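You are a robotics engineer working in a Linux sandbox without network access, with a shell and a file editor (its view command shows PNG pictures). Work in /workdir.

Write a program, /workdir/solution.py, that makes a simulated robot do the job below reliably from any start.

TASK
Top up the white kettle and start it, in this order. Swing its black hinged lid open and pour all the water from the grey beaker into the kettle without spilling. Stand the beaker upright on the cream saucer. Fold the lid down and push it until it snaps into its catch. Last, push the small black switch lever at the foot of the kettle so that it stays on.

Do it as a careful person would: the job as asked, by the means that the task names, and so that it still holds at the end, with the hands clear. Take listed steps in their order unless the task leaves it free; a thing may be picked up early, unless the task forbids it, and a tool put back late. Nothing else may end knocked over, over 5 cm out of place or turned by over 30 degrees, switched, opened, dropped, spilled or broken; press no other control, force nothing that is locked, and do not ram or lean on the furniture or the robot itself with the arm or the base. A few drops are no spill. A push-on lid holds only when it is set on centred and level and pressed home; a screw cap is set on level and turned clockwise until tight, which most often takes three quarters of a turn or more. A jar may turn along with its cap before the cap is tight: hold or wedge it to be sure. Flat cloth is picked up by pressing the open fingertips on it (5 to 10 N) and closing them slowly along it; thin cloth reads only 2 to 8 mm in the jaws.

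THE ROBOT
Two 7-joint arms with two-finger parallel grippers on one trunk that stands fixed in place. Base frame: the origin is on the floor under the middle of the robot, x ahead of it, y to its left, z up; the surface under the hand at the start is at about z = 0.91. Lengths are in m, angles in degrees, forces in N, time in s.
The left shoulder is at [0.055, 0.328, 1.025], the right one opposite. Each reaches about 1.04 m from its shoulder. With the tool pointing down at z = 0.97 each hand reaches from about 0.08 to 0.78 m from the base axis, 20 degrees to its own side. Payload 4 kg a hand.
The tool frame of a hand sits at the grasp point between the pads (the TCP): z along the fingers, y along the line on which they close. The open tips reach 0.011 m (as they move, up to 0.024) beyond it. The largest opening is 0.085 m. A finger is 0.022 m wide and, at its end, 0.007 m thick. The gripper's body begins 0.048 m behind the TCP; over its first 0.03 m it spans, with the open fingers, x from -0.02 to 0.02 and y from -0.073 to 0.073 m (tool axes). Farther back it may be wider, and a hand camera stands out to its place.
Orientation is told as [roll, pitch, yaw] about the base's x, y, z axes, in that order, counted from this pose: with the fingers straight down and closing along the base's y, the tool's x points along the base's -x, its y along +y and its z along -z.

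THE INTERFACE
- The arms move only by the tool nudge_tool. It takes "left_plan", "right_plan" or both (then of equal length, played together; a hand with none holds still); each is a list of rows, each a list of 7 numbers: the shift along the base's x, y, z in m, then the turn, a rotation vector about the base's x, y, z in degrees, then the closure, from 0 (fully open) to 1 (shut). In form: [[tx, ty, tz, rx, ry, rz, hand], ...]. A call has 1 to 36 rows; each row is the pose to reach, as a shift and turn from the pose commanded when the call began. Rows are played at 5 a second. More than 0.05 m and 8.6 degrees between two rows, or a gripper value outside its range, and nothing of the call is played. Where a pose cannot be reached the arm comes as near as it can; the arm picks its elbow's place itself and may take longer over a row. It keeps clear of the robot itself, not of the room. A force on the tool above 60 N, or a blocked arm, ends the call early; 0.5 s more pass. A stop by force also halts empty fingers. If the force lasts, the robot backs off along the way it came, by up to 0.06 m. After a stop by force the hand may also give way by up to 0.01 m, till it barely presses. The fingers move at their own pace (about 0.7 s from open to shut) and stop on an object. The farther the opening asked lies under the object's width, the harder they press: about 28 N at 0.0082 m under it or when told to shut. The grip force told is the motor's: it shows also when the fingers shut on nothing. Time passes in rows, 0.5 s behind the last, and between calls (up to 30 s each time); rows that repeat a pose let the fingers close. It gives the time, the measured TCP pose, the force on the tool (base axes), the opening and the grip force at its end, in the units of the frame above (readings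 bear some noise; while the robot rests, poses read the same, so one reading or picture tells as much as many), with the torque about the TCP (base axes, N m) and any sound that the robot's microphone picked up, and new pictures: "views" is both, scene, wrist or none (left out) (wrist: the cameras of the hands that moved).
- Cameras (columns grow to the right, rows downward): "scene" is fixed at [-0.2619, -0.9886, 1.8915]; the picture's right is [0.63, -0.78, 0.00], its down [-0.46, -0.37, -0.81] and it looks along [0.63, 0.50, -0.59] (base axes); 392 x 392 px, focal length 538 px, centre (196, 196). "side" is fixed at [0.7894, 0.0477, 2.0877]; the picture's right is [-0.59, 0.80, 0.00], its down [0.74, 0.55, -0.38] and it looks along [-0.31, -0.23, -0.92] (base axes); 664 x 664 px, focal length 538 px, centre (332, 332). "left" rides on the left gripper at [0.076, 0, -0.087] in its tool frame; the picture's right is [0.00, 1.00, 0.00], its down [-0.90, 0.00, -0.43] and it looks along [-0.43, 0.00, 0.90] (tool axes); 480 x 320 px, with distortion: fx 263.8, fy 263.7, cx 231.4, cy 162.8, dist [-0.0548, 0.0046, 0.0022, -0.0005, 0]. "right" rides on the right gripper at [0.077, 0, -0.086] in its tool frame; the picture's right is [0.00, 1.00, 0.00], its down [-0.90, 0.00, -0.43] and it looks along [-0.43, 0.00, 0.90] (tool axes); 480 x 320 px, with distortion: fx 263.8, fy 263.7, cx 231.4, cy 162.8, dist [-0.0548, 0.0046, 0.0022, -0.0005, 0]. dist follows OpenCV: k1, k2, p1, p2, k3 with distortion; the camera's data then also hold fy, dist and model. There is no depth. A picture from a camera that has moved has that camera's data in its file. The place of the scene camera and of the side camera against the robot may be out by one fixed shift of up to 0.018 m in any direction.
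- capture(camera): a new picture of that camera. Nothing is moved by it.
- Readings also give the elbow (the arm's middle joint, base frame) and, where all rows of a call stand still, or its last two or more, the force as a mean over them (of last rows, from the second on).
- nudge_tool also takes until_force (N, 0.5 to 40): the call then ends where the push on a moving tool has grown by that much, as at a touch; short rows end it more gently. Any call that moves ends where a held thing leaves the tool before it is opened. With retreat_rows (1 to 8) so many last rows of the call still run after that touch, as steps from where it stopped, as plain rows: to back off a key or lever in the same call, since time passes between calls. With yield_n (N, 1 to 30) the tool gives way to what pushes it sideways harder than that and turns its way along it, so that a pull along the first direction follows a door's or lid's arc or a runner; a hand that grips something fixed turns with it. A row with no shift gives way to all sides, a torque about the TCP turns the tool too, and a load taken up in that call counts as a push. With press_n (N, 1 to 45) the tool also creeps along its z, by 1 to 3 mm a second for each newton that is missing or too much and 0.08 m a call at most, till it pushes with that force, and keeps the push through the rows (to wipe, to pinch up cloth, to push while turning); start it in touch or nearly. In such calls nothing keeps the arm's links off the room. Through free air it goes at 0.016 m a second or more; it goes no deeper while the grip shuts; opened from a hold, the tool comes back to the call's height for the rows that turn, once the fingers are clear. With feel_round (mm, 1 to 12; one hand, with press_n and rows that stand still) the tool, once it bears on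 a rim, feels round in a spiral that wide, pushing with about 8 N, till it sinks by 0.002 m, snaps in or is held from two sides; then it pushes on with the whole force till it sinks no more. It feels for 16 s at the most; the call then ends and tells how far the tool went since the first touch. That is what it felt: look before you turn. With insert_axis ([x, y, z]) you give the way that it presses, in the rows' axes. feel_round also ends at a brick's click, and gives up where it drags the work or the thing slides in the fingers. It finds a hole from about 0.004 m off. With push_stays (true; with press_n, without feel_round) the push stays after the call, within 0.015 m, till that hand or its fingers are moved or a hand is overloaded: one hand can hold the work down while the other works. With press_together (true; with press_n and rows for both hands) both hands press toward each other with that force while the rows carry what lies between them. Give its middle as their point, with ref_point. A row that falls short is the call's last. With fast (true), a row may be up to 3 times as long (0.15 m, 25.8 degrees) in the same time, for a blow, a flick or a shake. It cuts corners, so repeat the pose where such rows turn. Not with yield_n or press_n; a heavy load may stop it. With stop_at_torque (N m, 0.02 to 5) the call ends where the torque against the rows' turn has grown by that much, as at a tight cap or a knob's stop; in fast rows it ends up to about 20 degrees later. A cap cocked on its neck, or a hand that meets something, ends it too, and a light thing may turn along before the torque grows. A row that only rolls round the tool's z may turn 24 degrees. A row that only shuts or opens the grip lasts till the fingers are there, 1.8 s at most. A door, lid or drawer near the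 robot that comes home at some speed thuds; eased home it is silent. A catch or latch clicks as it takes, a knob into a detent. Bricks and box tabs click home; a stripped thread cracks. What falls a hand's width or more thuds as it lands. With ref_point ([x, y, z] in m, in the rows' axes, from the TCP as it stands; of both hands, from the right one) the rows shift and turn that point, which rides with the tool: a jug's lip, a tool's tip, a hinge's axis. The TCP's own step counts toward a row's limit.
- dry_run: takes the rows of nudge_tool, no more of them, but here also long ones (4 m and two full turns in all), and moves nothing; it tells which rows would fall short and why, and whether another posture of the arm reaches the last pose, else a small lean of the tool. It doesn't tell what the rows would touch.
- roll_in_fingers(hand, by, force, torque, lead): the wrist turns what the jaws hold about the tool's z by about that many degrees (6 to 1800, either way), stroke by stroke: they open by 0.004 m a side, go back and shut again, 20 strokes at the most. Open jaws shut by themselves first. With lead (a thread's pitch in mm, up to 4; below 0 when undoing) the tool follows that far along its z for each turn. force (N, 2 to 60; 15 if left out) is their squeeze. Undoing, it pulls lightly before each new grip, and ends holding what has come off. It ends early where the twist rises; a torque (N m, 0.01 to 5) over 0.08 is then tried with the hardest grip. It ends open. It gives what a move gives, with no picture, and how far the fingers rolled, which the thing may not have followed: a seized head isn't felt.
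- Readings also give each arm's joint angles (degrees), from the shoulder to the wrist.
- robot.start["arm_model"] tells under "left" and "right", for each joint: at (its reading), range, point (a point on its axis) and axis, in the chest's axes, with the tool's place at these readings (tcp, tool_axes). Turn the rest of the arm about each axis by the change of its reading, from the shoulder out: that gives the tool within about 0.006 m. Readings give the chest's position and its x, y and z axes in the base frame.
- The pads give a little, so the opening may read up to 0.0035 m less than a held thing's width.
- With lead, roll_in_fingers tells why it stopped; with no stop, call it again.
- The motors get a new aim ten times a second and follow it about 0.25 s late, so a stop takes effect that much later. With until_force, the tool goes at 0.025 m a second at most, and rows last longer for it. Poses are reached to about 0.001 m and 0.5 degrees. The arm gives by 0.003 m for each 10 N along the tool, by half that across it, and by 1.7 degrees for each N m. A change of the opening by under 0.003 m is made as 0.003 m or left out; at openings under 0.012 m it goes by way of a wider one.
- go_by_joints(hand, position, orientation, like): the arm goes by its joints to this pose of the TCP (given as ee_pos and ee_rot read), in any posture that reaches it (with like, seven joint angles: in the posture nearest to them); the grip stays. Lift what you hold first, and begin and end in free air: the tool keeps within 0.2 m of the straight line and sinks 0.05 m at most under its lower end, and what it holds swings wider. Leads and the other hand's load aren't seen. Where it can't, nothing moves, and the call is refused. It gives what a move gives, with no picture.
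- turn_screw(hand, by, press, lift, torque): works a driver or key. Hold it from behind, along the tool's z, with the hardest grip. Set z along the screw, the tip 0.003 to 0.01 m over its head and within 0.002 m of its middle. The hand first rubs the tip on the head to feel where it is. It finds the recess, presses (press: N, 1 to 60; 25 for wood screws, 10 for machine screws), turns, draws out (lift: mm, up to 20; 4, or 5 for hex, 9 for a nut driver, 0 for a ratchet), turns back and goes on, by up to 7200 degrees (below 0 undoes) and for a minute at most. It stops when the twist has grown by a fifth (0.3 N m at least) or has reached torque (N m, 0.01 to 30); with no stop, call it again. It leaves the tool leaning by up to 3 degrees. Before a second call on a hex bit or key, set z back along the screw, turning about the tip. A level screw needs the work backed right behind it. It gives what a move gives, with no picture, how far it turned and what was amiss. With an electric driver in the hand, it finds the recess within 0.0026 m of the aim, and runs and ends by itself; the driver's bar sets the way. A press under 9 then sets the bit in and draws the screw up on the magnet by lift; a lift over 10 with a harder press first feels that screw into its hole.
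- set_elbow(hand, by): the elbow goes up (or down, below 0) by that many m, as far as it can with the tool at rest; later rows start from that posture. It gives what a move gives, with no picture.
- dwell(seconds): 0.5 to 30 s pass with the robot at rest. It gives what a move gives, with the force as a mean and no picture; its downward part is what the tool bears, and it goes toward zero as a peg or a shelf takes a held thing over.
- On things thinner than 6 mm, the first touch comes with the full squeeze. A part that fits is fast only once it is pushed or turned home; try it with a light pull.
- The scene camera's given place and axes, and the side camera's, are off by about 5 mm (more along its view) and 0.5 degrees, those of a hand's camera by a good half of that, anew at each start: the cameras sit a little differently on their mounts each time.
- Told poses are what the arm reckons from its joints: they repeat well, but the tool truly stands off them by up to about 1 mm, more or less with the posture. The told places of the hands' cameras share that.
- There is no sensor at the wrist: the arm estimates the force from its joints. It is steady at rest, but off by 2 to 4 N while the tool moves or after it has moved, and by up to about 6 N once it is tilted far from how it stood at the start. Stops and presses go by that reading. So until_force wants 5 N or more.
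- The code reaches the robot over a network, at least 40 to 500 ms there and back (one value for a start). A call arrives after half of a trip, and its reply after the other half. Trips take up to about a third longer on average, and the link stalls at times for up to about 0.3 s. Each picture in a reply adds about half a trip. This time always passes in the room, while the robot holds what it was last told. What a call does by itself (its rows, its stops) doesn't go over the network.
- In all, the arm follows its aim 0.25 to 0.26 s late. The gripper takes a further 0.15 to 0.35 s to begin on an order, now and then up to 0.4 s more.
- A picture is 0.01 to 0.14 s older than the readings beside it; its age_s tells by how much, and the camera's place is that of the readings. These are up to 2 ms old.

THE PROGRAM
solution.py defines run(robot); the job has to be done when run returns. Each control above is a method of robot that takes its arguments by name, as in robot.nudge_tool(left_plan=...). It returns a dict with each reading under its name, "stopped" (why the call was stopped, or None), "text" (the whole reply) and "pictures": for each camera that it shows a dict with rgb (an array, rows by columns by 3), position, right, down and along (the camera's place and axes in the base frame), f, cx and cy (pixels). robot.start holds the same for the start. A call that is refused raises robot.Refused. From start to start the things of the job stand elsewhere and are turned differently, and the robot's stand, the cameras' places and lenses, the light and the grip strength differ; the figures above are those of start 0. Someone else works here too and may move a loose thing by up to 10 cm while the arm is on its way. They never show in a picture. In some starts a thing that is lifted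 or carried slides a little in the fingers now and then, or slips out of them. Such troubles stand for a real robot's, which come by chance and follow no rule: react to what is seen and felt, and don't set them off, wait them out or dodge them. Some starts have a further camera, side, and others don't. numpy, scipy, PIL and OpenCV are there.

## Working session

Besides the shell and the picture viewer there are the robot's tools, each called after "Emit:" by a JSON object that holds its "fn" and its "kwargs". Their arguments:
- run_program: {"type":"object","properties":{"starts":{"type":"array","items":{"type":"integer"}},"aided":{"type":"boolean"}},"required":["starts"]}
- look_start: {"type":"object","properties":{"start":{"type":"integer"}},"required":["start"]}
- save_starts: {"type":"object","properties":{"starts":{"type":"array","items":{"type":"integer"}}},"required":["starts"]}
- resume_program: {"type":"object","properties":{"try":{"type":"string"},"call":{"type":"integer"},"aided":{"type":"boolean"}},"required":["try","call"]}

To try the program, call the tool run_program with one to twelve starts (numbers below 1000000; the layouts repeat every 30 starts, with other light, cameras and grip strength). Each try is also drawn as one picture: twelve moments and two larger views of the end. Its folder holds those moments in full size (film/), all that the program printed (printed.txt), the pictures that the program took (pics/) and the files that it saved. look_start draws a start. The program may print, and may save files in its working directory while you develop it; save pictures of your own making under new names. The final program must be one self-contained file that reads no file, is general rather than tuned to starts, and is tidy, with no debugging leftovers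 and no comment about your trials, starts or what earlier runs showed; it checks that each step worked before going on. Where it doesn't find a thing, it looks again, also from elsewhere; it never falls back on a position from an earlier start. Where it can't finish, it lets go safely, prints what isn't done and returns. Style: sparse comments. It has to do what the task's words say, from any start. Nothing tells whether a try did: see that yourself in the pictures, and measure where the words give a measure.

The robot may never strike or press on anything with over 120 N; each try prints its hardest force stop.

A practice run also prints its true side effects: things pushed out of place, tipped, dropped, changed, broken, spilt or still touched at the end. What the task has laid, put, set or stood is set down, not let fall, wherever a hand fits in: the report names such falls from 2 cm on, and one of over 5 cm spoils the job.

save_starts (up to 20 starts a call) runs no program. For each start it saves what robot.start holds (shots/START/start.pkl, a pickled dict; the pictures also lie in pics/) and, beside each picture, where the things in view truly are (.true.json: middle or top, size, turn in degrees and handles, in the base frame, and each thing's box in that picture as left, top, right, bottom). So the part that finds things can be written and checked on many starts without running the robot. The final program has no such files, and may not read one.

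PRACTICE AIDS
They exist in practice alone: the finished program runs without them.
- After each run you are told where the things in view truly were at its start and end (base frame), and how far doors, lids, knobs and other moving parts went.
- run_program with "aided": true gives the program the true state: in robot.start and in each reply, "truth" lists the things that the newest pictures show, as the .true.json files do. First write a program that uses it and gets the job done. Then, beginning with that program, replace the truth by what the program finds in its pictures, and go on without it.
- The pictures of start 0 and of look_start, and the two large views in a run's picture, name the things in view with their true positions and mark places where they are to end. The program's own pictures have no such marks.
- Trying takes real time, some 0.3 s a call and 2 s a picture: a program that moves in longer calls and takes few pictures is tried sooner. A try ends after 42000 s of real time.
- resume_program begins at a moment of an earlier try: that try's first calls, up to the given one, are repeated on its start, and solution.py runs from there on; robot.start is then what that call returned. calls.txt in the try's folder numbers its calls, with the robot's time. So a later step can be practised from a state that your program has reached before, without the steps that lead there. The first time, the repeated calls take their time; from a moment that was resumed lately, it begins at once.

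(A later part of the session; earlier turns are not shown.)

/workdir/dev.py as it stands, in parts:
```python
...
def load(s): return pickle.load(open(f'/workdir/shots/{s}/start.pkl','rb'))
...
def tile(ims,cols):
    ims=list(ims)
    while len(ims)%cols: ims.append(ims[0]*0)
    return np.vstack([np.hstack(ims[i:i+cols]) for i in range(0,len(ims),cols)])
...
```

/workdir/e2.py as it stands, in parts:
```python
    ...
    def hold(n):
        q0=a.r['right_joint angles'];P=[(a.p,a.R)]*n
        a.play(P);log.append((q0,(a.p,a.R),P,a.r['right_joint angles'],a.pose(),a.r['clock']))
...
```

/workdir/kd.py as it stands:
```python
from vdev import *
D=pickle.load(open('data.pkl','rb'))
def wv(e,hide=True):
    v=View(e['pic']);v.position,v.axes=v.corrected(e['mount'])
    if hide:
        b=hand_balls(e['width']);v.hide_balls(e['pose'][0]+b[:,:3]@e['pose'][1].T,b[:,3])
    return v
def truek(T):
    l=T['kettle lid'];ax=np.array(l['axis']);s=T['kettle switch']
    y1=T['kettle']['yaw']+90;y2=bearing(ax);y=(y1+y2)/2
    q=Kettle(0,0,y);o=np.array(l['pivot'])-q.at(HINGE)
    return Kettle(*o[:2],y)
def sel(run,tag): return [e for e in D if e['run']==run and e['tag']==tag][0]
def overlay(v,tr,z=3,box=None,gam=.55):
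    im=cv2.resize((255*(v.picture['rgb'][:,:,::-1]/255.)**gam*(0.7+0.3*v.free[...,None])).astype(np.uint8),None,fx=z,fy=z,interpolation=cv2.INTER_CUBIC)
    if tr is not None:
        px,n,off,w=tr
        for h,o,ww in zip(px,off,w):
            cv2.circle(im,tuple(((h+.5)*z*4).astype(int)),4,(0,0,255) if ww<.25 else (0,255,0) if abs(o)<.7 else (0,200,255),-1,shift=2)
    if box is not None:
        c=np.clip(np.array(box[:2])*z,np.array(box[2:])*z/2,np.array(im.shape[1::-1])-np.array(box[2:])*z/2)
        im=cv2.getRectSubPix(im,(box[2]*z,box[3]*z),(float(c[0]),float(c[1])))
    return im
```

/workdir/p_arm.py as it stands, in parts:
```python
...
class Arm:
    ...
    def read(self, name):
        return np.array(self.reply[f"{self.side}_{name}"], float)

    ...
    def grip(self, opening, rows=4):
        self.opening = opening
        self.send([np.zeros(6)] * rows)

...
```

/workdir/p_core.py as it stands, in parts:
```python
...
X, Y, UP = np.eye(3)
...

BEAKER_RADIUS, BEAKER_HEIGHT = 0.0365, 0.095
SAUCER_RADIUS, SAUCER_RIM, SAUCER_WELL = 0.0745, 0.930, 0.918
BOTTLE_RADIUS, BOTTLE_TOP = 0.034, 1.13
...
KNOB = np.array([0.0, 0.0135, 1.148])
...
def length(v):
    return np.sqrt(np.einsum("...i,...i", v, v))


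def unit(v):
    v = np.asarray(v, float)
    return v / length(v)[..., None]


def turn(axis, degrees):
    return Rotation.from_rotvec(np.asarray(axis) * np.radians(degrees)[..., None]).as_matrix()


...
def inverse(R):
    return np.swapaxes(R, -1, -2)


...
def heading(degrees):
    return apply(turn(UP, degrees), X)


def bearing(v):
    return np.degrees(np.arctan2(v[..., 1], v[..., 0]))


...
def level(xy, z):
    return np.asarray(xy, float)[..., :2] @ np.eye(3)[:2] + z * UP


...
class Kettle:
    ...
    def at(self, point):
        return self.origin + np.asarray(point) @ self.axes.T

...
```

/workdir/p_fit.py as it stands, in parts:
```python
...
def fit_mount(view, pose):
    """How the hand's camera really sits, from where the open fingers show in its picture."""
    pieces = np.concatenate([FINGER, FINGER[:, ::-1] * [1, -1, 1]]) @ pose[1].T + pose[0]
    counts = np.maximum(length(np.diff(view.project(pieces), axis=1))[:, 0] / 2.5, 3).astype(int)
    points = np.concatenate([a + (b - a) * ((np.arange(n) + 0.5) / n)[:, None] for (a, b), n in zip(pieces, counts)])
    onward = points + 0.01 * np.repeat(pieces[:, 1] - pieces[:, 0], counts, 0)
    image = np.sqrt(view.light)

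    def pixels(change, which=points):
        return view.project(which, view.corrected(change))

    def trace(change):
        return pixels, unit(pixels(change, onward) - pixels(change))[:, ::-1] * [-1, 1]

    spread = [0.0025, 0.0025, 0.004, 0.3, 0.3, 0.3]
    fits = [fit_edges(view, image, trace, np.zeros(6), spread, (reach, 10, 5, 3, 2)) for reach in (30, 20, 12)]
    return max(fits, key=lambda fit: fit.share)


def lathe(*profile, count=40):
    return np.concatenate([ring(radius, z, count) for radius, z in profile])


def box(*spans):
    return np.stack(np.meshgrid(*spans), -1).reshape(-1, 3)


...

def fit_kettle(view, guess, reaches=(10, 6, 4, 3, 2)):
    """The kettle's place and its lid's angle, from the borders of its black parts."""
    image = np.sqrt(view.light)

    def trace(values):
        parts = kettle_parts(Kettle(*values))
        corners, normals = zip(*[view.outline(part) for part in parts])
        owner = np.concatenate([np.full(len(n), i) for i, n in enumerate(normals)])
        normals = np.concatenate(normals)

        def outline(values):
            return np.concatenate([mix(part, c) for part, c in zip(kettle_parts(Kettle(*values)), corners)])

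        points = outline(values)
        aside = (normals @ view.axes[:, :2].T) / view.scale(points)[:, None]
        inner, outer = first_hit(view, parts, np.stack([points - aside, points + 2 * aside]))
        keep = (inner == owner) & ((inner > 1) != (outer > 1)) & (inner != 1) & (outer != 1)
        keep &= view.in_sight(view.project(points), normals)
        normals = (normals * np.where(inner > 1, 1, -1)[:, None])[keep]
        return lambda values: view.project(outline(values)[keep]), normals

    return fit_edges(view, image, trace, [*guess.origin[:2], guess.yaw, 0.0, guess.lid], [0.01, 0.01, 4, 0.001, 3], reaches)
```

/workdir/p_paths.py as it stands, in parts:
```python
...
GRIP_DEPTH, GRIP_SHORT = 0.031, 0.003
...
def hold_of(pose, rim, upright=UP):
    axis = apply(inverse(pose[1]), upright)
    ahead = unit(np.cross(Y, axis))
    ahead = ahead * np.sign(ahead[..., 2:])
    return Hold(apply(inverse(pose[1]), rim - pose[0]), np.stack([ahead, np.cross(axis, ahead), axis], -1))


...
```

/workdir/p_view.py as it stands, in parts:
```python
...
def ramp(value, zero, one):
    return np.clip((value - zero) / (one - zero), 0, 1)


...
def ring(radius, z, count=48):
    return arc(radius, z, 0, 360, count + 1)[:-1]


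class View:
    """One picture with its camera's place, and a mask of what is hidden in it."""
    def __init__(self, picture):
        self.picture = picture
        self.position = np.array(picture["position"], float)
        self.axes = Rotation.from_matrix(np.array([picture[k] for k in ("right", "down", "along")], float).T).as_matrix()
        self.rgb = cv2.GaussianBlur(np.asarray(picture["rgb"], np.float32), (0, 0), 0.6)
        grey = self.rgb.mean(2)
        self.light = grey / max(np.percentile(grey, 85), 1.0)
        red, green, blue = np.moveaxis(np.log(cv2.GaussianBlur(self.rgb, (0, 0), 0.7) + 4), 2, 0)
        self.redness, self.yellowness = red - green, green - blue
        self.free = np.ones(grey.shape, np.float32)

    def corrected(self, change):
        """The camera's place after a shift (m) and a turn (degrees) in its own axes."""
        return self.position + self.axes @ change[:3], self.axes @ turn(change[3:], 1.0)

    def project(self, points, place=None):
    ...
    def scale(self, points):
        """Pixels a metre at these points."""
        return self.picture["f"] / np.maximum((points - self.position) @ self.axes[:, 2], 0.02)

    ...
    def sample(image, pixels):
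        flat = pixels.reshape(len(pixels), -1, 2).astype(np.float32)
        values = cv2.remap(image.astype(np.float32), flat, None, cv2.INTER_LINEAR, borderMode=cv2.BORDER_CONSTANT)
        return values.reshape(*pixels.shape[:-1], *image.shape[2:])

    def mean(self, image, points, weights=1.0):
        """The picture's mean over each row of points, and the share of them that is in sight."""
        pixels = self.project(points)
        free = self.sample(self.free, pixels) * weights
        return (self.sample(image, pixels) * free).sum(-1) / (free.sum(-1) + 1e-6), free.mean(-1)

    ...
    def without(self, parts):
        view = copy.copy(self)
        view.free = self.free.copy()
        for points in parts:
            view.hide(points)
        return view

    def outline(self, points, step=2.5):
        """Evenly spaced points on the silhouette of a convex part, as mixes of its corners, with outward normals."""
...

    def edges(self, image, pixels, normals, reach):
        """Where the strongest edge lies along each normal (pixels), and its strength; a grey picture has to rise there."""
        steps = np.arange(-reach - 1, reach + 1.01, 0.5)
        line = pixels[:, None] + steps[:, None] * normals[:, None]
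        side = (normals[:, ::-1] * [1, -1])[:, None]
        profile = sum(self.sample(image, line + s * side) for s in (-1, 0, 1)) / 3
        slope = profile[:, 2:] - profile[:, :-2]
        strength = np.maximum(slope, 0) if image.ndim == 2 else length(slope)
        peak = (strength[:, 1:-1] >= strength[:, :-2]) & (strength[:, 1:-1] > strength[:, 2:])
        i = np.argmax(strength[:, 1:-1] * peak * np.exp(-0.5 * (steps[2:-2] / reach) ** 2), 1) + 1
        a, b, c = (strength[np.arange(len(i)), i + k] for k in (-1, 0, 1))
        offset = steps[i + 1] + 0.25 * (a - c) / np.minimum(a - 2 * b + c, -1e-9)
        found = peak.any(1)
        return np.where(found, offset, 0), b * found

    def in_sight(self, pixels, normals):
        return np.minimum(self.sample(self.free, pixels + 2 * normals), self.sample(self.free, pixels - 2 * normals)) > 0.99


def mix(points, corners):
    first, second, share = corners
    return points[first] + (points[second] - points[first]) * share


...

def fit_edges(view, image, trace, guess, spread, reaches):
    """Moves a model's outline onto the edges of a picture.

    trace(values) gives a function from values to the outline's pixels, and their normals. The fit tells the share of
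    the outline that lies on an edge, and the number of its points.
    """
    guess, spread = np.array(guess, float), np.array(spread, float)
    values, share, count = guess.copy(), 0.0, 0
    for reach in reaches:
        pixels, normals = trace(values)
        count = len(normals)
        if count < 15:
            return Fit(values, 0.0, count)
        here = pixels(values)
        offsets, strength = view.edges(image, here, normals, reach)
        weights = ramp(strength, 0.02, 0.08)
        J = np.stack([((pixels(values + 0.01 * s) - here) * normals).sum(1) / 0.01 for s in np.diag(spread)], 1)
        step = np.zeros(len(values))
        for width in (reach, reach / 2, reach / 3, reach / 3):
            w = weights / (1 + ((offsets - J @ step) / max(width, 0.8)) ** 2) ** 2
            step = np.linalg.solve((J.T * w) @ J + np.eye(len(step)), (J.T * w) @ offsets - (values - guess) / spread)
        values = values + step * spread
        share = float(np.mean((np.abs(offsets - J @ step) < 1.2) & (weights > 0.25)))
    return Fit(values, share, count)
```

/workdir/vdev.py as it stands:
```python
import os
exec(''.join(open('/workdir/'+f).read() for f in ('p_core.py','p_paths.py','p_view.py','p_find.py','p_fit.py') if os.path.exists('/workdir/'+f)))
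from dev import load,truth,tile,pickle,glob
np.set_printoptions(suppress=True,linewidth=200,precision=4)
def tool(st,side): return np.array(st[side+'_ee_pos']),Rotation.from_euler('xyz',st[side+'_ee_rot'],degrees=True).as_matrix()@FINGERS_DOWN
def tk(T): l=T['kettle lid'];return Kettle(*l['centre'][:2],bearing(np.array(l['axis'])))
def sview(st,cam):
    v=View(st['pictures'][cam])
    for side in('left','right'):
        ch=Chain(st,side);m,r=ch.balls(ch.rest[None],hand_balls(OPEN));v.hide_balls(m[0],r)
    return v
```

View /workdir/v/a.png

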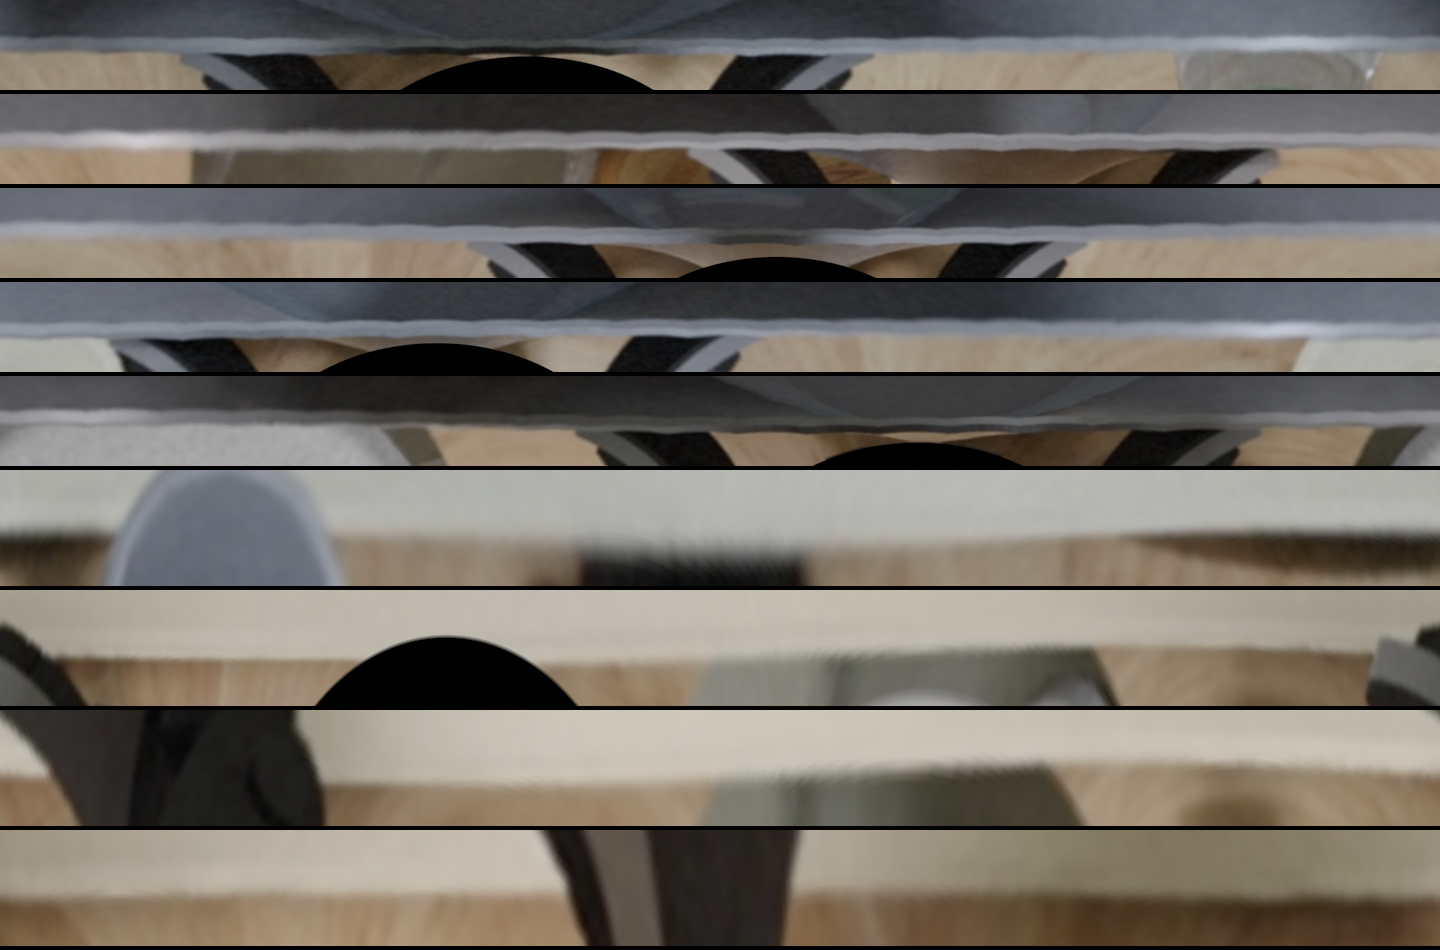

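```bash
cd /workdir && export OMP_NUM_THREADS=1 OPENBLAS_NUM_THREADS=1 && python - <<'E'
s=open('p_view.py').read()
s=s.replace('''        self.free = np.ones(grey.shape, np.float32)
''','''        self.tones = np.dstack([np.sqrt(self.light), self.redness, self.yellowness])
        self.free = np.ones(grey.shape, np.float32)
''')
s=s.replace('''    def edges(self, image, pixels, normals, reach):
        """Where the strongest edge lies along each normal (pixels), and its strength; a grey picture has to rise there."""''','''    def edges(self, pixels, normals, rising, reach):
        """Where the strongest edge lies along each normal (pixels), and its strength: in rising light, or else in any tone."""''')
s=s.replace("sum(self.sample(image, line + s * side)","sum(self.sample(self.tones, line + s * side)")
s=s.replace("strength = np.maximum(slope, 0) if image.ndim == 2 else length(slope)","strength = np.where(np.reshape(rising, (-1, 1)), np.maximum(slope[..., 0], 0), length(slope * [0.6, 0.8, 0.8]))")
s=s.replace("def fit_edges(view, image, trace, guess, spread, reaches):","def fit_edges(view, trace, guess, spread, reaches, faint=0.02):")
s=s.replace("""the outline's pixels, and their normals. The fit tells the share of
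    the outline that lies on an edge, and the number of its points.""","""the outline's pixels, their normals, and where the light rises along
    them. The fit tells the share of the outline that lies on an edge, and the number of its points.""")
s=s.replace("pixels, normals = trace(values)","pixels, normals, rising = trace(values)").replace("view.edges(image, here, normals, reach)","view.edges(here, normals, rising, reach)").replace("ramp(strength, 0.02, 0.08)","ramp(strength, faint, 4 * faint)")
s+='''

def best_fit(view, trace, guess, spread, reach, faint=0.02):
    """The best of fits that begin with searches of different widths."""
    fits = []
    for first in (reach, reach / 2, reach / 4):
        reaches = np.round(np.geomspace(max(first, 3), 2, 3 + int(first > 6) + int(first > 12)))
        fits.append(fit_edges(view, trace, guess, spread, reaches, faint))
        if fits[-1].share > 0.85:
            break
    return max(fits, key=lambda fit: fit.share)
'''
open('p_view.py','w').write(s)
s=open('p_fit.py').read()
s=s.replace("    image = np.sqrt(view.light)\n\n    def trace(values)","\n    def trace(values)").replace("    image = np.sqrt(view.light)\n","")
s=s.replace("[:, ::-1] * [-1, 1]\n","[:, ::-1] * [-1, 1], True\n").replace("fit_edges(view, image, trace, np.zeros(6)","fit_edges(view, trace, np.zeros(6)")
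s=s.replace("view.project(outline(values)[keep]), normals\n","view.project(outline(values)[keep]), normals, True\n")
s=s.replace("def fit_kettle(view, guess, reaches=(10, 6, 4, 3, 2)):","def fit_kettle(view, guess):")
s=s.replace("return fit_edges(view, image, trace, [*guess.origin[:2], guess.yaw, 0.0, guess.lid], [0.01, 0.01, 4, 0.001, 3], reaches)",
"""reach = 0.014 * float(view.scale(guess.at(KNOB)))
    return best_fit(view, trace, [*guess.origin[:2], guess.yaw, 0.0, guess.lid], [0.01, 0.01, 4, 0.001, 3], reach)""")
s+='''

BEAKER_SHAPE = lathe((BEAKER_RADIUS, 0), (BEAKER_RADIUS - 0.001, -BEAKER_HEIGHT + 0.004), (0.032, -BEAKER_HEIGHT))
SAUCER_SHAPE = lathe((SAUCER_RADIUS, SAUCER_RIM), (SAUCER_RADIUS, SAUCER_RIM - 0.002), count=60)


def fit_rings(view, place, parts, rising, spread, reach, faint):
    """Fits the outlines of convex parts, which place(points, values) sets in the room."""
    def trace(values):
        corners, normals = zip(*[view.outline(place(part, values)) for part in parts])
        points = np.concatenate([mix(part, c) for part, c in zip(parts, corners)])
        signs = np.repeat(rising, [len(n) for n in normals])
        normals = np.concatenate(normals)
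        keep = view.in_sight(view.project(place(points, values)), normals)
        return lambda values: view.project(place(points[keep], values)), normals[keep], signs[keep]

    return best_fit(view, trace, np.zeros(len(spread)), spread, reach, faint)


def fit_beaker(view, rim, axes=np.eye(3), spread=(0.01, 0.01, 0.001, 0.01, 0.01), whole=True):
    """The middle of the rim and the beaker's axis, from the rim's inner edge and the outline of the rim or the whole."""
    def place(points, values):
        tipped = (points + GRIP_DEPTH * UP) @ turn(np.r_[values[3:], 0], 1.0).T - GRIP_DEPTH * UP
        return rim + (tipped + values[:3]) @ axes.T

    parts = ring(BEAKER_BORE, 0), BEAKER_SHAPE if whole else ring(BEAKER_RADIUS, 0)
    fit = fit_rings(view, place, parts, (True, False), spread, max(spread[:3]) * float(view.scale(rim)), 0.008)
    middle, above = place(np.array([0 * UP, UP]), fit.values)
    return fit._replace(values=(middle, above - middle))


def fit_saucer(view, spot):
    def place(points, values):
        return points + level(spot, 0) + values

    reach = 0.01 * float(view.scale(level(spot, SAUCER_RIM)))
    fit = fit_rings(view, place, [SAUCER_SHAPE], [False], [0.01, 0.01, 0.001], reach, 0.015)
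    return fit._replace(values=level(spot + fit.values, 0))
'''
open('p_fit.py','w').write(s)
s=open('p_core.py').read()
s=s.replace("BEAKER_RADIUS, BEAKER_HEIGHT = 0.0365, 0.095","BEAKER_RADIUS, BEAKER_BORE, BEAKER_HEIGHT = 0.0365, 0.0338, 0.095").replace("SAUCER_WELL = 0.0745, 0.930, 0.918","SAUCER_WELL = 0.075, 0.930, 0.916")
open('p_core.py','w').write(s)
E
cat > t6.py <<'E'
from kd import *
import time
rng=np.random.default_rng(0);ims=[]
def draw(v,rim,ax,z=2):
    im=overlay(v,None,z);A=np.stack([unit(np.cross(Y,ax)),np.cross(ax,unit(np.cross(Y,ax))),ax],1)
    for part in (ring(BEAKER_BORE,0),ring(BEAKER_RADIUS,0),BEAKER_SHAPE):
        P=rim+part@A.T;c,n=v.outline(P,5)
        for h in v.project(mix(P,c)): cv2.circle(im,tuple(((h+.5)*z*4).astype(int)),3,(0,255,0),-1,shift=2)
    return im
for tag in('start','above','before','at','away','far3','grip','lift','front','ready','over'):
  R=[];RS=[]
  for e in D:
    if e['tag']!=tag or e['run'][:3]!='009': continue
    B=e['T']['ceramic beaker'];c=np.array(B['centre']);held=tag in('grip','lift','front','ready','over','at')
    v=wv(e,not held);rim=c+BEAKER_HEIGHT/2*UP
    if held:
        if tag!='at':
            if e['width']<.06: continue
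            g=sel(e['run'],'at');h=hold_of(g['pose'],np.array(g['T']['ceramic beaker']['centre'])+BEAKER_HEIGHT/2*UP)
        else: h=hold_of(e['pose'],rim)
        p,Rt=e['pose'];g=p+Rt@h.rim+Rt@h.axes@(rng.normal(size=3)*[.002,.0005,.002])
        f=fit_beaker(v,g,Rt@h.axes,(.006,.001,.006,.5,6),False);ax=(f.values[1]@Rt@h.axes)
        r=np.r_[(f.values[0]-f.values[1]*BEAKER_HEIGHT/2-c)@Rt@h.axes*1000,np.degrees(ax[:2]),B['tilt'],f.share,f.count]
        print(tag,e['run'],r.round(1))
        if e['run'] in('009_start29','009_start1') and tag in('grip','over'): ims.append(draw(v,*f.values))
        continue
    if B['tilt']>3 or not v.in_sight(v.project(rim[None]),np.zeros((1,2)))[0]: pass
    else:
        f=fit_beaker(v,rim+level(rng.normal(size=2)*.004,0));R.append(np.r_[(f.values[0]-rim)@turn(UP,bearing(c-v.position))*1000,f.share,f.count])
        if e['run'] in('009_start29','009_start14') and tag in('before','away'): ims.append(draw(v,*f.values))
    s=level(e['T']['saucer']['centre'],0);v2=v.without([rim+BEAKER_SHAPE*1.05])
    f=fit_saucer(v2,s+level(rng.normal(size=2)*.004,0))
    if f.count>30: RS.append(np.r_[(f.values-s)@turn(UP,bearing(s-v.position))*1000,f.share,f.count])
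  if R: print(tag,'beaker\n',np.array(R).round(1).T)
  if RS: print(tag,'saucer\n',np.array(RS).round(1).T[[0,1,3,4]])
cv2.imwrite('v/a.png',cv2.resize(tile(ims,2),None,fx=.75,fy=.75,interpolation=cv2.INTER_AREA))
E
python t6.py
```

```text
start beaker
 [[  1.2  -0.2   1.8  -0.6  -0.3]
 [  1.5   0.8  -0.4  -0.6   0.2]
 [  0.1  -0.3  -1.1  -1.1  -1.2]
 [  0.9   0.9   0.8   0.8   0.9]
 [ 92.  203.  169.  134.  210. ]]
start saucer
 [[  2.   -0.1  -0.5  -0.1   0.    0.6  -2.2   0.5]
 [  0.9   0.3   0.9  -2.6  -0.7  -1.5   0.1  -0.9]
 [  1.    1.    1.    1.    1.    1.    1.    1. ]
 [ 67.  104.  103.   76.   46.   92.   91.  102. ]]
above beaker
 [[ -1.    1.2   1.2   0.5   0.9  -0.6   1.    1.3]
 [  0.8   0.1  -1.1   0.6   0.7  -0.7  -0.7  -0. ]
 [ -0.8  -0.6  -0.4  -0.9  -1.   -0.9  -1.1  -1.3]
 [  1.    0.9   1.    1.    0.9   1.    0.9   0.9]
 [180.  180.  176.  184.  178.  173.  188.  173. ]]
above saucer
 [[ 0.5  0.9]
 [ 0.2 -2. ]
 [ 1.   1. ]
 [97.  96. ]]
before beaker
 [[ -0.8   0.3   0.4   0.2   0.7   0.1   1.1   0.1]
 [  1.4   0.2  -0.8   0.3   0.6  -0.1  -0.7  -0.3]
 [ -0.8  -0.2   0.4  -1.1  -0.5  -1.4  -1.3  -0.5]
 [  0.9   1.    0.9   0.9   1.    0.9   0.9   0.9]
 [283.  264.  281.  272.  276.  278.  273.  277. ]]
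before saucer
 [[  0.5   0.3   1. ]
 [ -0.    0.1  -1.4]
 [  1.    1.    1. ]
 [ 35.  129.  107. ]]
at 009_start1 [ -1.3   1.4  -0.5   0.7   0.2   0.    0.8 266. ]
at 009_start14 [ -0.4   0.1  -0.1  -0.2  -0.2   0.    0.8 320. ]
at 009_start15 [ -0.3  -0.4   0.7   0.3  -0.1   0.    0.8 305. ]
at 009_start17 [ -0.3   0.2  -0.9  -0.1  -0.2   0.    0.8 320. ]
at 009_start24 [ -0.2   0.4   0.   -0.   -0.    0.    0.8 320. ]
at 009_start29 [  0.8  -0.1  -0.6  -5.1   0.3   0.    0.7 303. ]
at 009_start3 [ -1.2  -0.7  -0.3   0.6  -0.3   0.    0.6 320. ]
at 009_start9 [ -0.4  -0.2  -0.6   0.3   0.1   0.    0.9 317. ]
away beaker
 [[  0.4   0.4   0.9  -2.6   1. ]
 [  0.3   0.9   0.6  -3.5   1.6]
 [ -0.4  -0.4  -0.1   0.5  -0.4]
 [  0.9   0.8   0.8   0.3   0.9]
 [181.  187.  179.  214.  109. ]]
away saucer
 [[ 0.9  0.7  4.   0.2  0.1]
 [ 0.6  0.2  0.6  1.5  0.3]
 [ 1.   1.   1.   1.   1. ]
 [35.  71.  37.  71.  96. ]]
far3 beaker
 [[  0.3   0.2   1.    1.1]
 [  0.2  -0.7  -0.7   0.4]
 [ -0.7  -0.1   0.   -1.1]
 [  0.9   0.9   0.9   0.9]
 [104.   46.  153.  150. ]]
far3 saucer
 [[  0.2  -1.    0.3  -0.2  -1.9  -1.5  -0.9]
 [ -2.2   1.6  -2.8  -0.9  -2.7  -0.2  -0.9]
 [  1.    0.8   1.    1.    1.    0.9   0.9]
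 [ 69.   96.   43.   85.  112.   57.  117. ]]
grip 009_start1 [ -1.1   1.   -0.5   0.7   0.3   0.    0.8 268. ]
grip 009_start14 [ -0.3   0.4  -0.2  -0.3  -0.2   0.    0.8 320. ]
grip 009_start15 [ -0.3  -0.3   0.8   0.5  -0.1   0.    0.8 307. ]
grip 009_start17 [ -0.2   0.2  -0.7   0.1  -0.3   0.    0.9 320. ]
grip 009_start24 [ -0.4   0.9   0.4   0.2  -0.    0.    0.7 320. ]
grip 009_start29 [ -0.9   0.5  -0.9   0.6   0.2   0.    0.9 320. ]
grip 009_start3 [  0.2  -0.3  -0.7  -0.2  -0.    0.    0.7 320. ]
grip 009_start9 [ -0.5  -0.1  -0.6   0.5   0.1   0.    0.9 319. ]
lift 009_start1 [ -1.    1.6   0.2   0.9   0.3   0.    0.9 269. ]
lift 009_start14 [ -0.6  -0.    0.3   0.1  -0.3   0.    0.8 320. ]
lift 009_start15 [ -1.1  -0.1   1.2   0.4  -0.2   0.    0.8 307. ]
lift 009_start17 [ -0.4  -0.3  -0.2   0.1  -0.2   0.    0.8 320. ]
lift 009_start24 [ -0.2   0.4   0.4   0.6  -0.1   0.    0.8 320. ]
lift 009_start29 [ -1.3  -0.7   0.2   0.8   0.    0.    0.8 320. ]
lift 009_start3 [ -0.9   0.3   0.3   0.7  -0.4   0.    0.6 320. ]
front 009_start1 [ 31.7 154.3 129.2   0.9   0.5   0.    0.8 266. ]
front 009_start14 [ -0.    0.3   0.2  -0.2   0.    0.    0.8 320. ]
front 009_start15 [-38.4 296.6 149.3   0.3  -0.    0.    0.8 318. ]
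front 009_start17 [ -0.9   0.1   0.1   0.1   0.1   0.    0.8 320. ]
front 009_start24 [ -0.   -0.5   1.3   1.    0.4   0.    0.7 320. ]
front 009_start29 [179.2   4.4 143.4   0.5   0.5   0.    0.8 320. ]
front 009_start3 [195.7 193.2 150.7   0.3   0.4   0.    0.7 320. ]
ready 009_start1 [168.2 137.8 132.5   2.    1.    0.    0.7 264. ]
ready 009_start14 [  0.4   0.1   0.5  -0.3  -0.    0.    0.8 320. ]
ready 009_start15 [100.1 265.6 149.6  -5.   -0.1   0.    0.7 287. ]
ready 009_start17 [ -0.6   0.   -0.2   2.2  -0.6   3.    0.8 320. ]
ready 009_start24 [ -0.3   0.1   1.1   0.5  -0.1   0.    0.7 320. ]
ready 009_start29 [316.2  -6.3 144.7   0.4   0.6   0.    0.8 320. ]
ready 009_start3 [333.7 205.1 152.2  -0.3   0.3   0.    0.6 320. ]
over 009_start1 [ -0.7   0.7   0.5   4.7  -0.3   4.    0.8 290. ]
over 009_start14 [  0.1   0.3   0.6   0.   -0.2   0.    0.9 320. ]
over 009_start15 [ -0.5  -0.3   0.9   0.3  -0.5   1.    0.8 320. ]
over 009_start17 [ -0.7  -0.    0.    2.7  -0.5   3.    0.9 320. ]
over 009_start24 [ -0.1  -0.1   1.2   0.7   0.    0.    0.8 320. ]
over 009_start29 [305.6  93.5 125.9   0.3   0.6   0.    0.9 320. ]
over 009_start3 [116.9 365.2 134.3   1.4  -0.    0.    0.6 320. ]
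```

```bash
cd /workdir && export OMP_NUM_THREADS=1 OPENBLAS_NUM_THREADS=1 && python - <<'E'
s=open('p_fit.py').read()
a=s.index('def fit_beaker');b=s.index('def fit_saucer')
s=s[:a]+'''def shifted(points, values):
    """Points of the beaker after a shift (m) and a tip (degrees) about its grip."""
    tip = turn(np.asarray(values)[..., 3:] @ np.eye(3)[:2], 1.0)
    return (points + GRIP_DEPTH * UP) @ inverse(tip) - GRIP_DEPTH * UP + values[..., None, :3]


def fit_beaker(view, rim, loose=False):
    """The middle of a standing beaker's rim, and its axis."""
    def place(points, values):
        return rim + shifted(points, values)

    spread = [0.01, 0.01, 0.004, 4, 4] if loose else [0.01, 0.01, 0.001, 0.01, 0.01]
    parts = ring(BEAKER_BORE, 0), BEAKER_SHAPE
    fit = fit_rings(view, place, parts, (True, False), spread, 0.01 * float(view.scale(rim)), 0.008)
    middle, above = place(np.array([0 * UP, UP]), fit.values)
    return fit._replace(values=(middle, above - middle))


def fit_hold(view, pose, hold):
    """How the beaker sits between the fingers, from the band of its rim."""
    def place(points, values):
        return pose[0] + (hold.rim + shifted(points, values) @ hold.axes.T) @ pose[1].T

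    trials = box(np.arange(-0.012, 0.0121, 0.0015), 0, np.arange(-0.018, 0.0061, 0.0015), 0, np.arange(-18, 19, 2.0))
    bands = lathe(*[(BEAKER_BORE + out, 0) for out in (-0.0015, 0.0014, 0.0043)], count=30)
    tones = view.sample(view.tones, view.project(place(bands, trials))).reshape(len(trials), 3, -1, 3)
    steps = ramp(length(np.diff(tones, axis=1)), 0.01, 0.08) * (tones[..., 0].min(1, keepdims=True) > 0)
    rising = ramp(tones[:, 1, :, 0] - tones[:, 0, :, 0], 0.0, 0.06)
    best = trials[np.argmax((rising * (1 + steps[:, 1])).mean(1) - 0.002 * np.abs(trials[:, 4]))]
    fit = fit_rings(view, lambda points, values: place(points, best + values), (ring(BEAKER_BORE, 0), ring(BEAKER_RADIUS, 0)),
                    (True, False), [0.003, 0.001, 0.003, 0.5, 4], 4, 0.008)
    middle, above = place(np.array([0 * UP, UP]), best + fit.values)
    return fit._replace(values=hold_of(pose, middle, above - middle))


'''+s[b:]
s=s.replace("return np.stack(np.meshgrid(*spans), -1).reshape(-1, 3)","return np.stack(np.meshgrid(*spans), -1).reshape(-1, len(spans))")
open('p_fit.py','w').write(s)
E
cat > t7.py <<'E'
from kd import *
import time
rng=np.random.default_rng(1);ims=[];t0=time.time();n=0
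def unroll(v,pose,h,r=.0335):
    d=np.arange(0,.095,.0005);a=np.arange(-70,70,.5)
    P=(r-.02*d[:,None,None])*heading(a)[None]-d[:,None,None]*UP
    im=v.sample(v.rgb,v.project(pose[0]+(h.rim+P@h.axes.T)@pose[1].T))
    return np.clip(im/np.percentile(im,60)*120,0,255).astype(np.uint8)[...,::-1]
for run in sorted({e['run'] for e in D if e['run'][:3]=='009'}):
    g=sel(run,'at');h=hold_of(g['pose'],np.array(g['T']['ceramic beaker']['centre'])+BEAKER_HEIGHT/2*UP);s=''
    for tag in('at','grip','lift','front','ready','over'):
        e=sel(run,tag)
        if e['width']<.06: continue
        v=wv(e,0);off=rng.uniform(-1,1,5)*[.005,.0005,.004,0,8]
        m,ab=h.rim+shifted(np.array([0*UP,UP]),off)@h.axes.T
        f=fit_hold(v,e['pose'],hold_of((0*UP,np.eye(3)),m,ab-m));n+=1
        H=f.values;r=(H.rim-h.rim)@h.axes*1000
        s+=' | %s %.1f %.1f %.1f %.1f (%.2f)'%(tag,*r,np.degrees((H.axes[:,2]@h.axes)[0]),f.share)
        if tag in('lift','ready'): ims.append(unroll(v,e['pose'],H))
    print(run[4:],s)
print((time.time()-t0)/n)
L=pickle.load(open('runs/006_start0/log.pkl','rb'));m=fit_mount(View(load(0)['pictures']['right']),tool(load(0),'right')).values
print([e[0] for e in L]);h=None
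for tag,cam,pic,pose,width,T in L:
    if cam=='right' and abs(width-.0715)<.002:
        v=View(pic);v.position,v.axes=v.corrected(m)
        if h is None: h=hold_of(pose,np.array(T['ceramic beaker']['centre'])+BEAKER_HEIGHT/2*UP)
        f=fit_hold(v,pose,h);print(tag,((f.values.rim-h.rim)@h.axes*1000).round(1),np.degrees((f.values.axes[:,2]@h.axes)[0]).round(1),f.share);ims.append(unroll(v,pose,f.values))
cv2.imwrite('v/a.png',tile(ims,6))
E
python t7.py
```

```text
start1  | at 0.1 1.3 -0.6 2.0 (0.63) | grip -0.2 1.0 -0.7 0.8 (0.83) | lift -0.2 1.1 -0.9 0.9 (0.87) | front 0.6 -0.2 1.8 7.2 (0.56) | ready 3.7 0.5 -1.3 8.5 (0.55) | over 2.3 0.1 -1.5 6.0 (0.62)
start14  | at -0.5 -0.0 -0.2 -0.3 (0.82) | grip 0.1 -0.8 -0.5 -0.4 (0.82) | lift 0.2 -0.8 -0.2 0.1 (0.82) | front 0.4 -0.6 0.1 -0.3 (0.81) | ready 0.2 -0.3 -0.1 -0.4 (0.80) | over 0.1 -0.6 -0.3 -0.0 (0.86)
start15  | at 0.0 -0.5 0.7 0.4 (0.83) | grip 0.4 -0.3 0.7 0.6 (0.83) | lift 0.4 -0.3 0.5 0.4 (0.83) | front 0.3 0.1 -0.1 -1.5 (0.63) | ready -1.8 -0.2 -0.4 -4.8 (0.74) | over 0.8 -0.7 0.1 0.4 (0.78)
start17  | at -0.3 -0.0 -0.9 -0.1 (0.86) | grip 0.1 -0.0 -0.9 0.1 (0.87) | lift 0.1 0.1 -0.8 0.1 (0.80) | front -0.1 -0.0 -0.6 0.3 (0.76) | ready 0.3 -0.4 -1.2 1.4 (0.67) | over 0.8 -0.2 -1.2 2.7 (0.87)
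start24  | at -0.1 0.3 -0.1 0.1 (0.78) | grip 0.2 0.7 0.9 0.8 (0.74) | lift 0.5 0.4 1.0 0.9 (0.75) | front -0.6 0.6 1.2 1.1 (0.66) | ready -0.2 0.7 0.8 0.2 (0.72) | over 0.4 0.3 0.7 0.3 (0.77)
start29  | at -0.6 0.2 -0.9 0.4 (0.89) | grip 0.3 0.2 -2.6 -1.3 (0.68) | lift -0.1 0.3 -1.0 0.8 (0.82) | front -0.5 0.9 -1.1 0.6 (0.81) | ready 0.9 0.3 -1.6 1.9 (0.69) | over -0.1 0.8 -1.2 0.1 (0.84)
start3  | at -0.2 -0.6 -0.8 -0.5 (0.67) | grip 0.5 -0.2 -1.0 -0.2 (0.67) | lift 0.7 -0.0 -1.0 -0.7 (0.66) | front 0.4 -0.0 -1.4 -0.4 (0.69) | ready -0.7 -0.0 -0.9 -1.0 (0.65) | over 1.0 0.3 -2.7 -0.5 (0.65)
start9  | at 1.1 0.2 -1.4 1.3 (0.75) | grip 0.3 0.1 -0.9 0.5 (0.92)
0.06690662557428534
['far', 'preknob', 'atknob', 'gripknob', 'lid2', 'lid4', 'lid7', 'lid12', 'lid30', 'lid60', 'lid82', 'rel', 'back', 'above', 'before', 'at', 'grip', 'lift', 'front', 'ready', 'tilt30', 'tilt30', 'tilt50', 'tilt50', 'tilt70', 'tilt70', 'tilt90', 'tilt90', 'tilt112', 'tilt112', 'untilt', 'over', 'touch', 'open', 'away', 'far2', 'preknob2', 'lid3', 'rel', 'press', 'press', 'press', 'closed', 'far3', 'prelever', 'overlever', 'lever', 'lever', 'lever', 'lever', 'lever', 'lever', 'on', 'end', 'end', 'end']
grip [ 1.2 -0.2 -0.8] 1.6 0.615625
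lift [ 2.5 -0.6 -4. ] -3.0 0.49375
front [-2.8 -0.1 -0.3] -4.8 0.590625
ready [-1.5 -0.  -0.5] -2.6 0.6375
tilt30 [-2.3 -0.4 -0.1] -5.2 0.625
tilt50 [-1.1 -0.5 -0.3] -2.0 0.59375
tilt70 [ 3.2  0.4 -3. ] 0.8 0.559375
tilt90 [0.4 0.2 0.2] -0.7 0.790625
tilt112 [ 1.6 -0.5 -1.8] -0.3 0.61875
untilt [ 0.4 -0.2 -0.5] 0.5 0.734375
over [ 0.6 -0.1 -0.2] -0.1 0.7625
touch [ 0.1 -0.  -0.5] 0.2 0.771875
```

View /workdir/v/a.png

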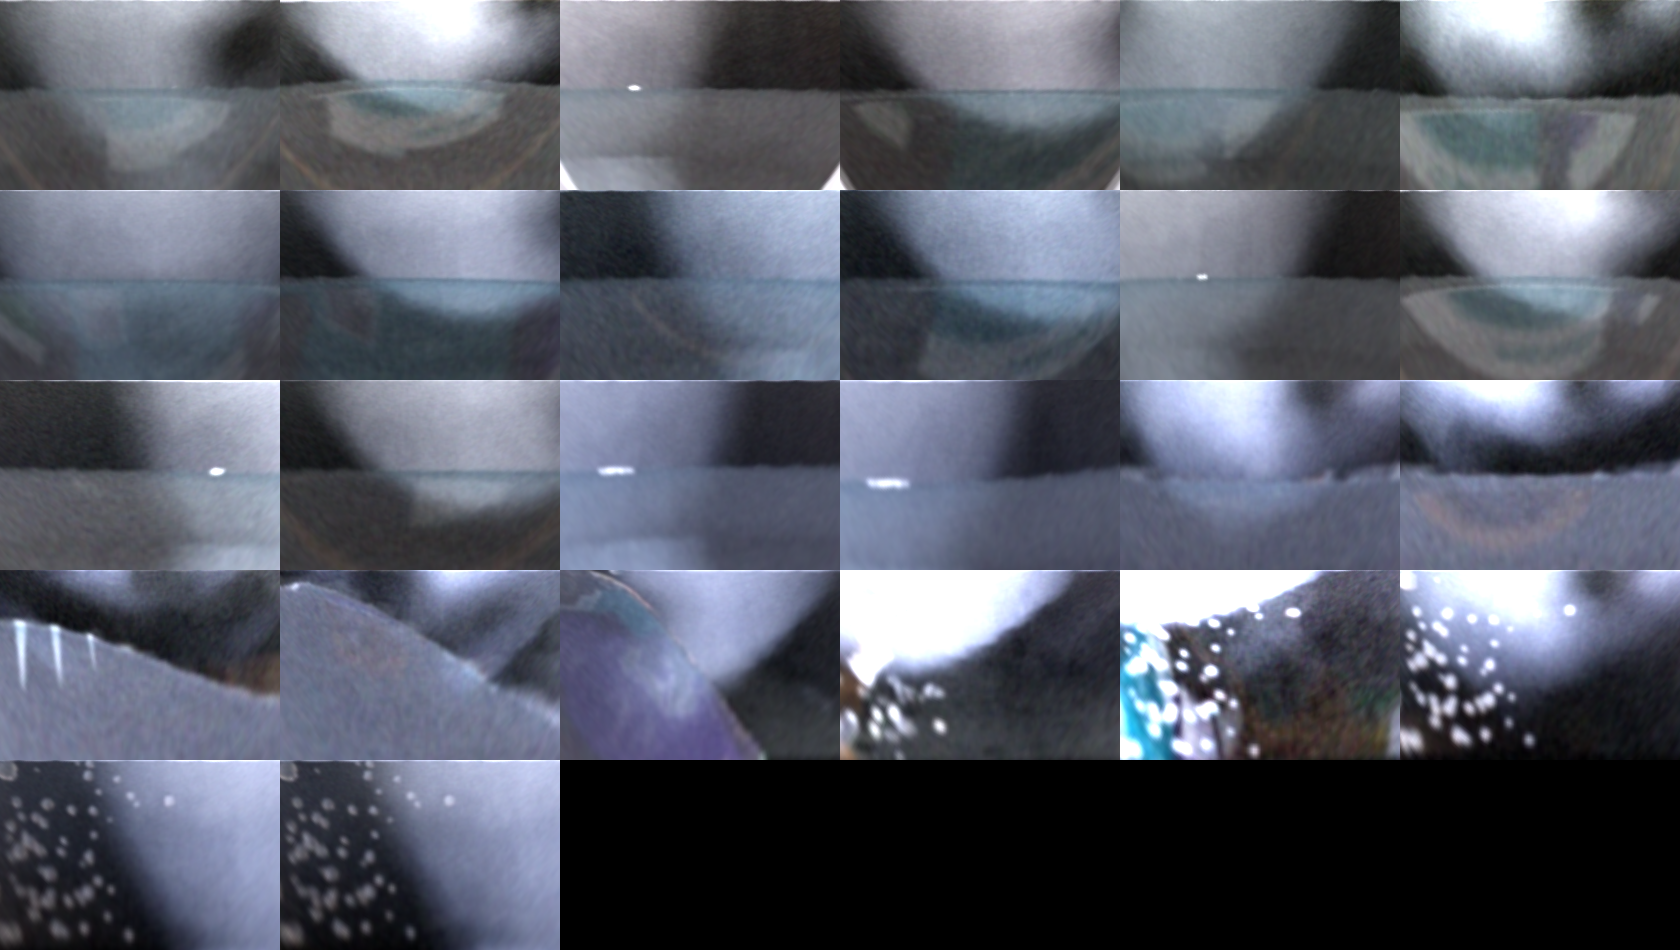

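```bash
cd /workdir && export OMP_NUM_THREADS=1 OPENBLAS_NUM_THREADS=1 && cat > mk2.py <<'E'
from kd import *
L=pickle.load(open('runs/006_start0/log.pkl','rb'));m=fit_mount(View(load(0)['pictures']['right']),tool(load(0),'right')).values
for tag,cam,pic,pose,width,T in L:
    if cam=='right': D.append(dict(run='006_start0',tag=tag,side=cam,pic=pic,pose=pose,width=width,T=T,q=None,mount=m))
pickle.dump(D,open('data.pkl','wb'))
E
python mk2.py; cat > t8.py <<'E'
from kd import *
ims=[]
for run,tag in(('006_start0','lift'),('006_start0','front'),('009_start1','front'),('009_start15','ready'),('009_start29','grip'),('009_start3','over')):
    g=sel(run,'at');h=hold_of(g['pose'],np.array(g['T']['ceramic beaker']['centre'])+BEAKER_HEIGHT/2*UP)
    e=sel(run,tag);v=wv(e,0);f=fit_hold(v,e['pose'],h);H=f.values;p,R=e['pose']
    im=overlay(v,None,3)
    for r in(BEAKER_BORE,BEAKER_RADIUS):
        for q in v.project(p+(H.rim+ring(r,0,72)@H.axes.T)@R.T): cv2.circle(im,tuple(((q+.5)*12).astype(int)),4,(0,255,0),-1,shift=2)
    cv2.putText(im,'%.1f %.2f'%(np.degrees((H.axes[:,2]@h.axes)[0]),f.share),(350,340),0,1,(0,255,255),2)
    ims.append(im[300:,300:1100])
cv2.imwrite('v/a.png',cv2.resize(tile(ims,3),None,fx=.8,fy=.8,interpolation=cv2.INTER_AREA))
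E
python t8.py
```

```text
(no output)
```

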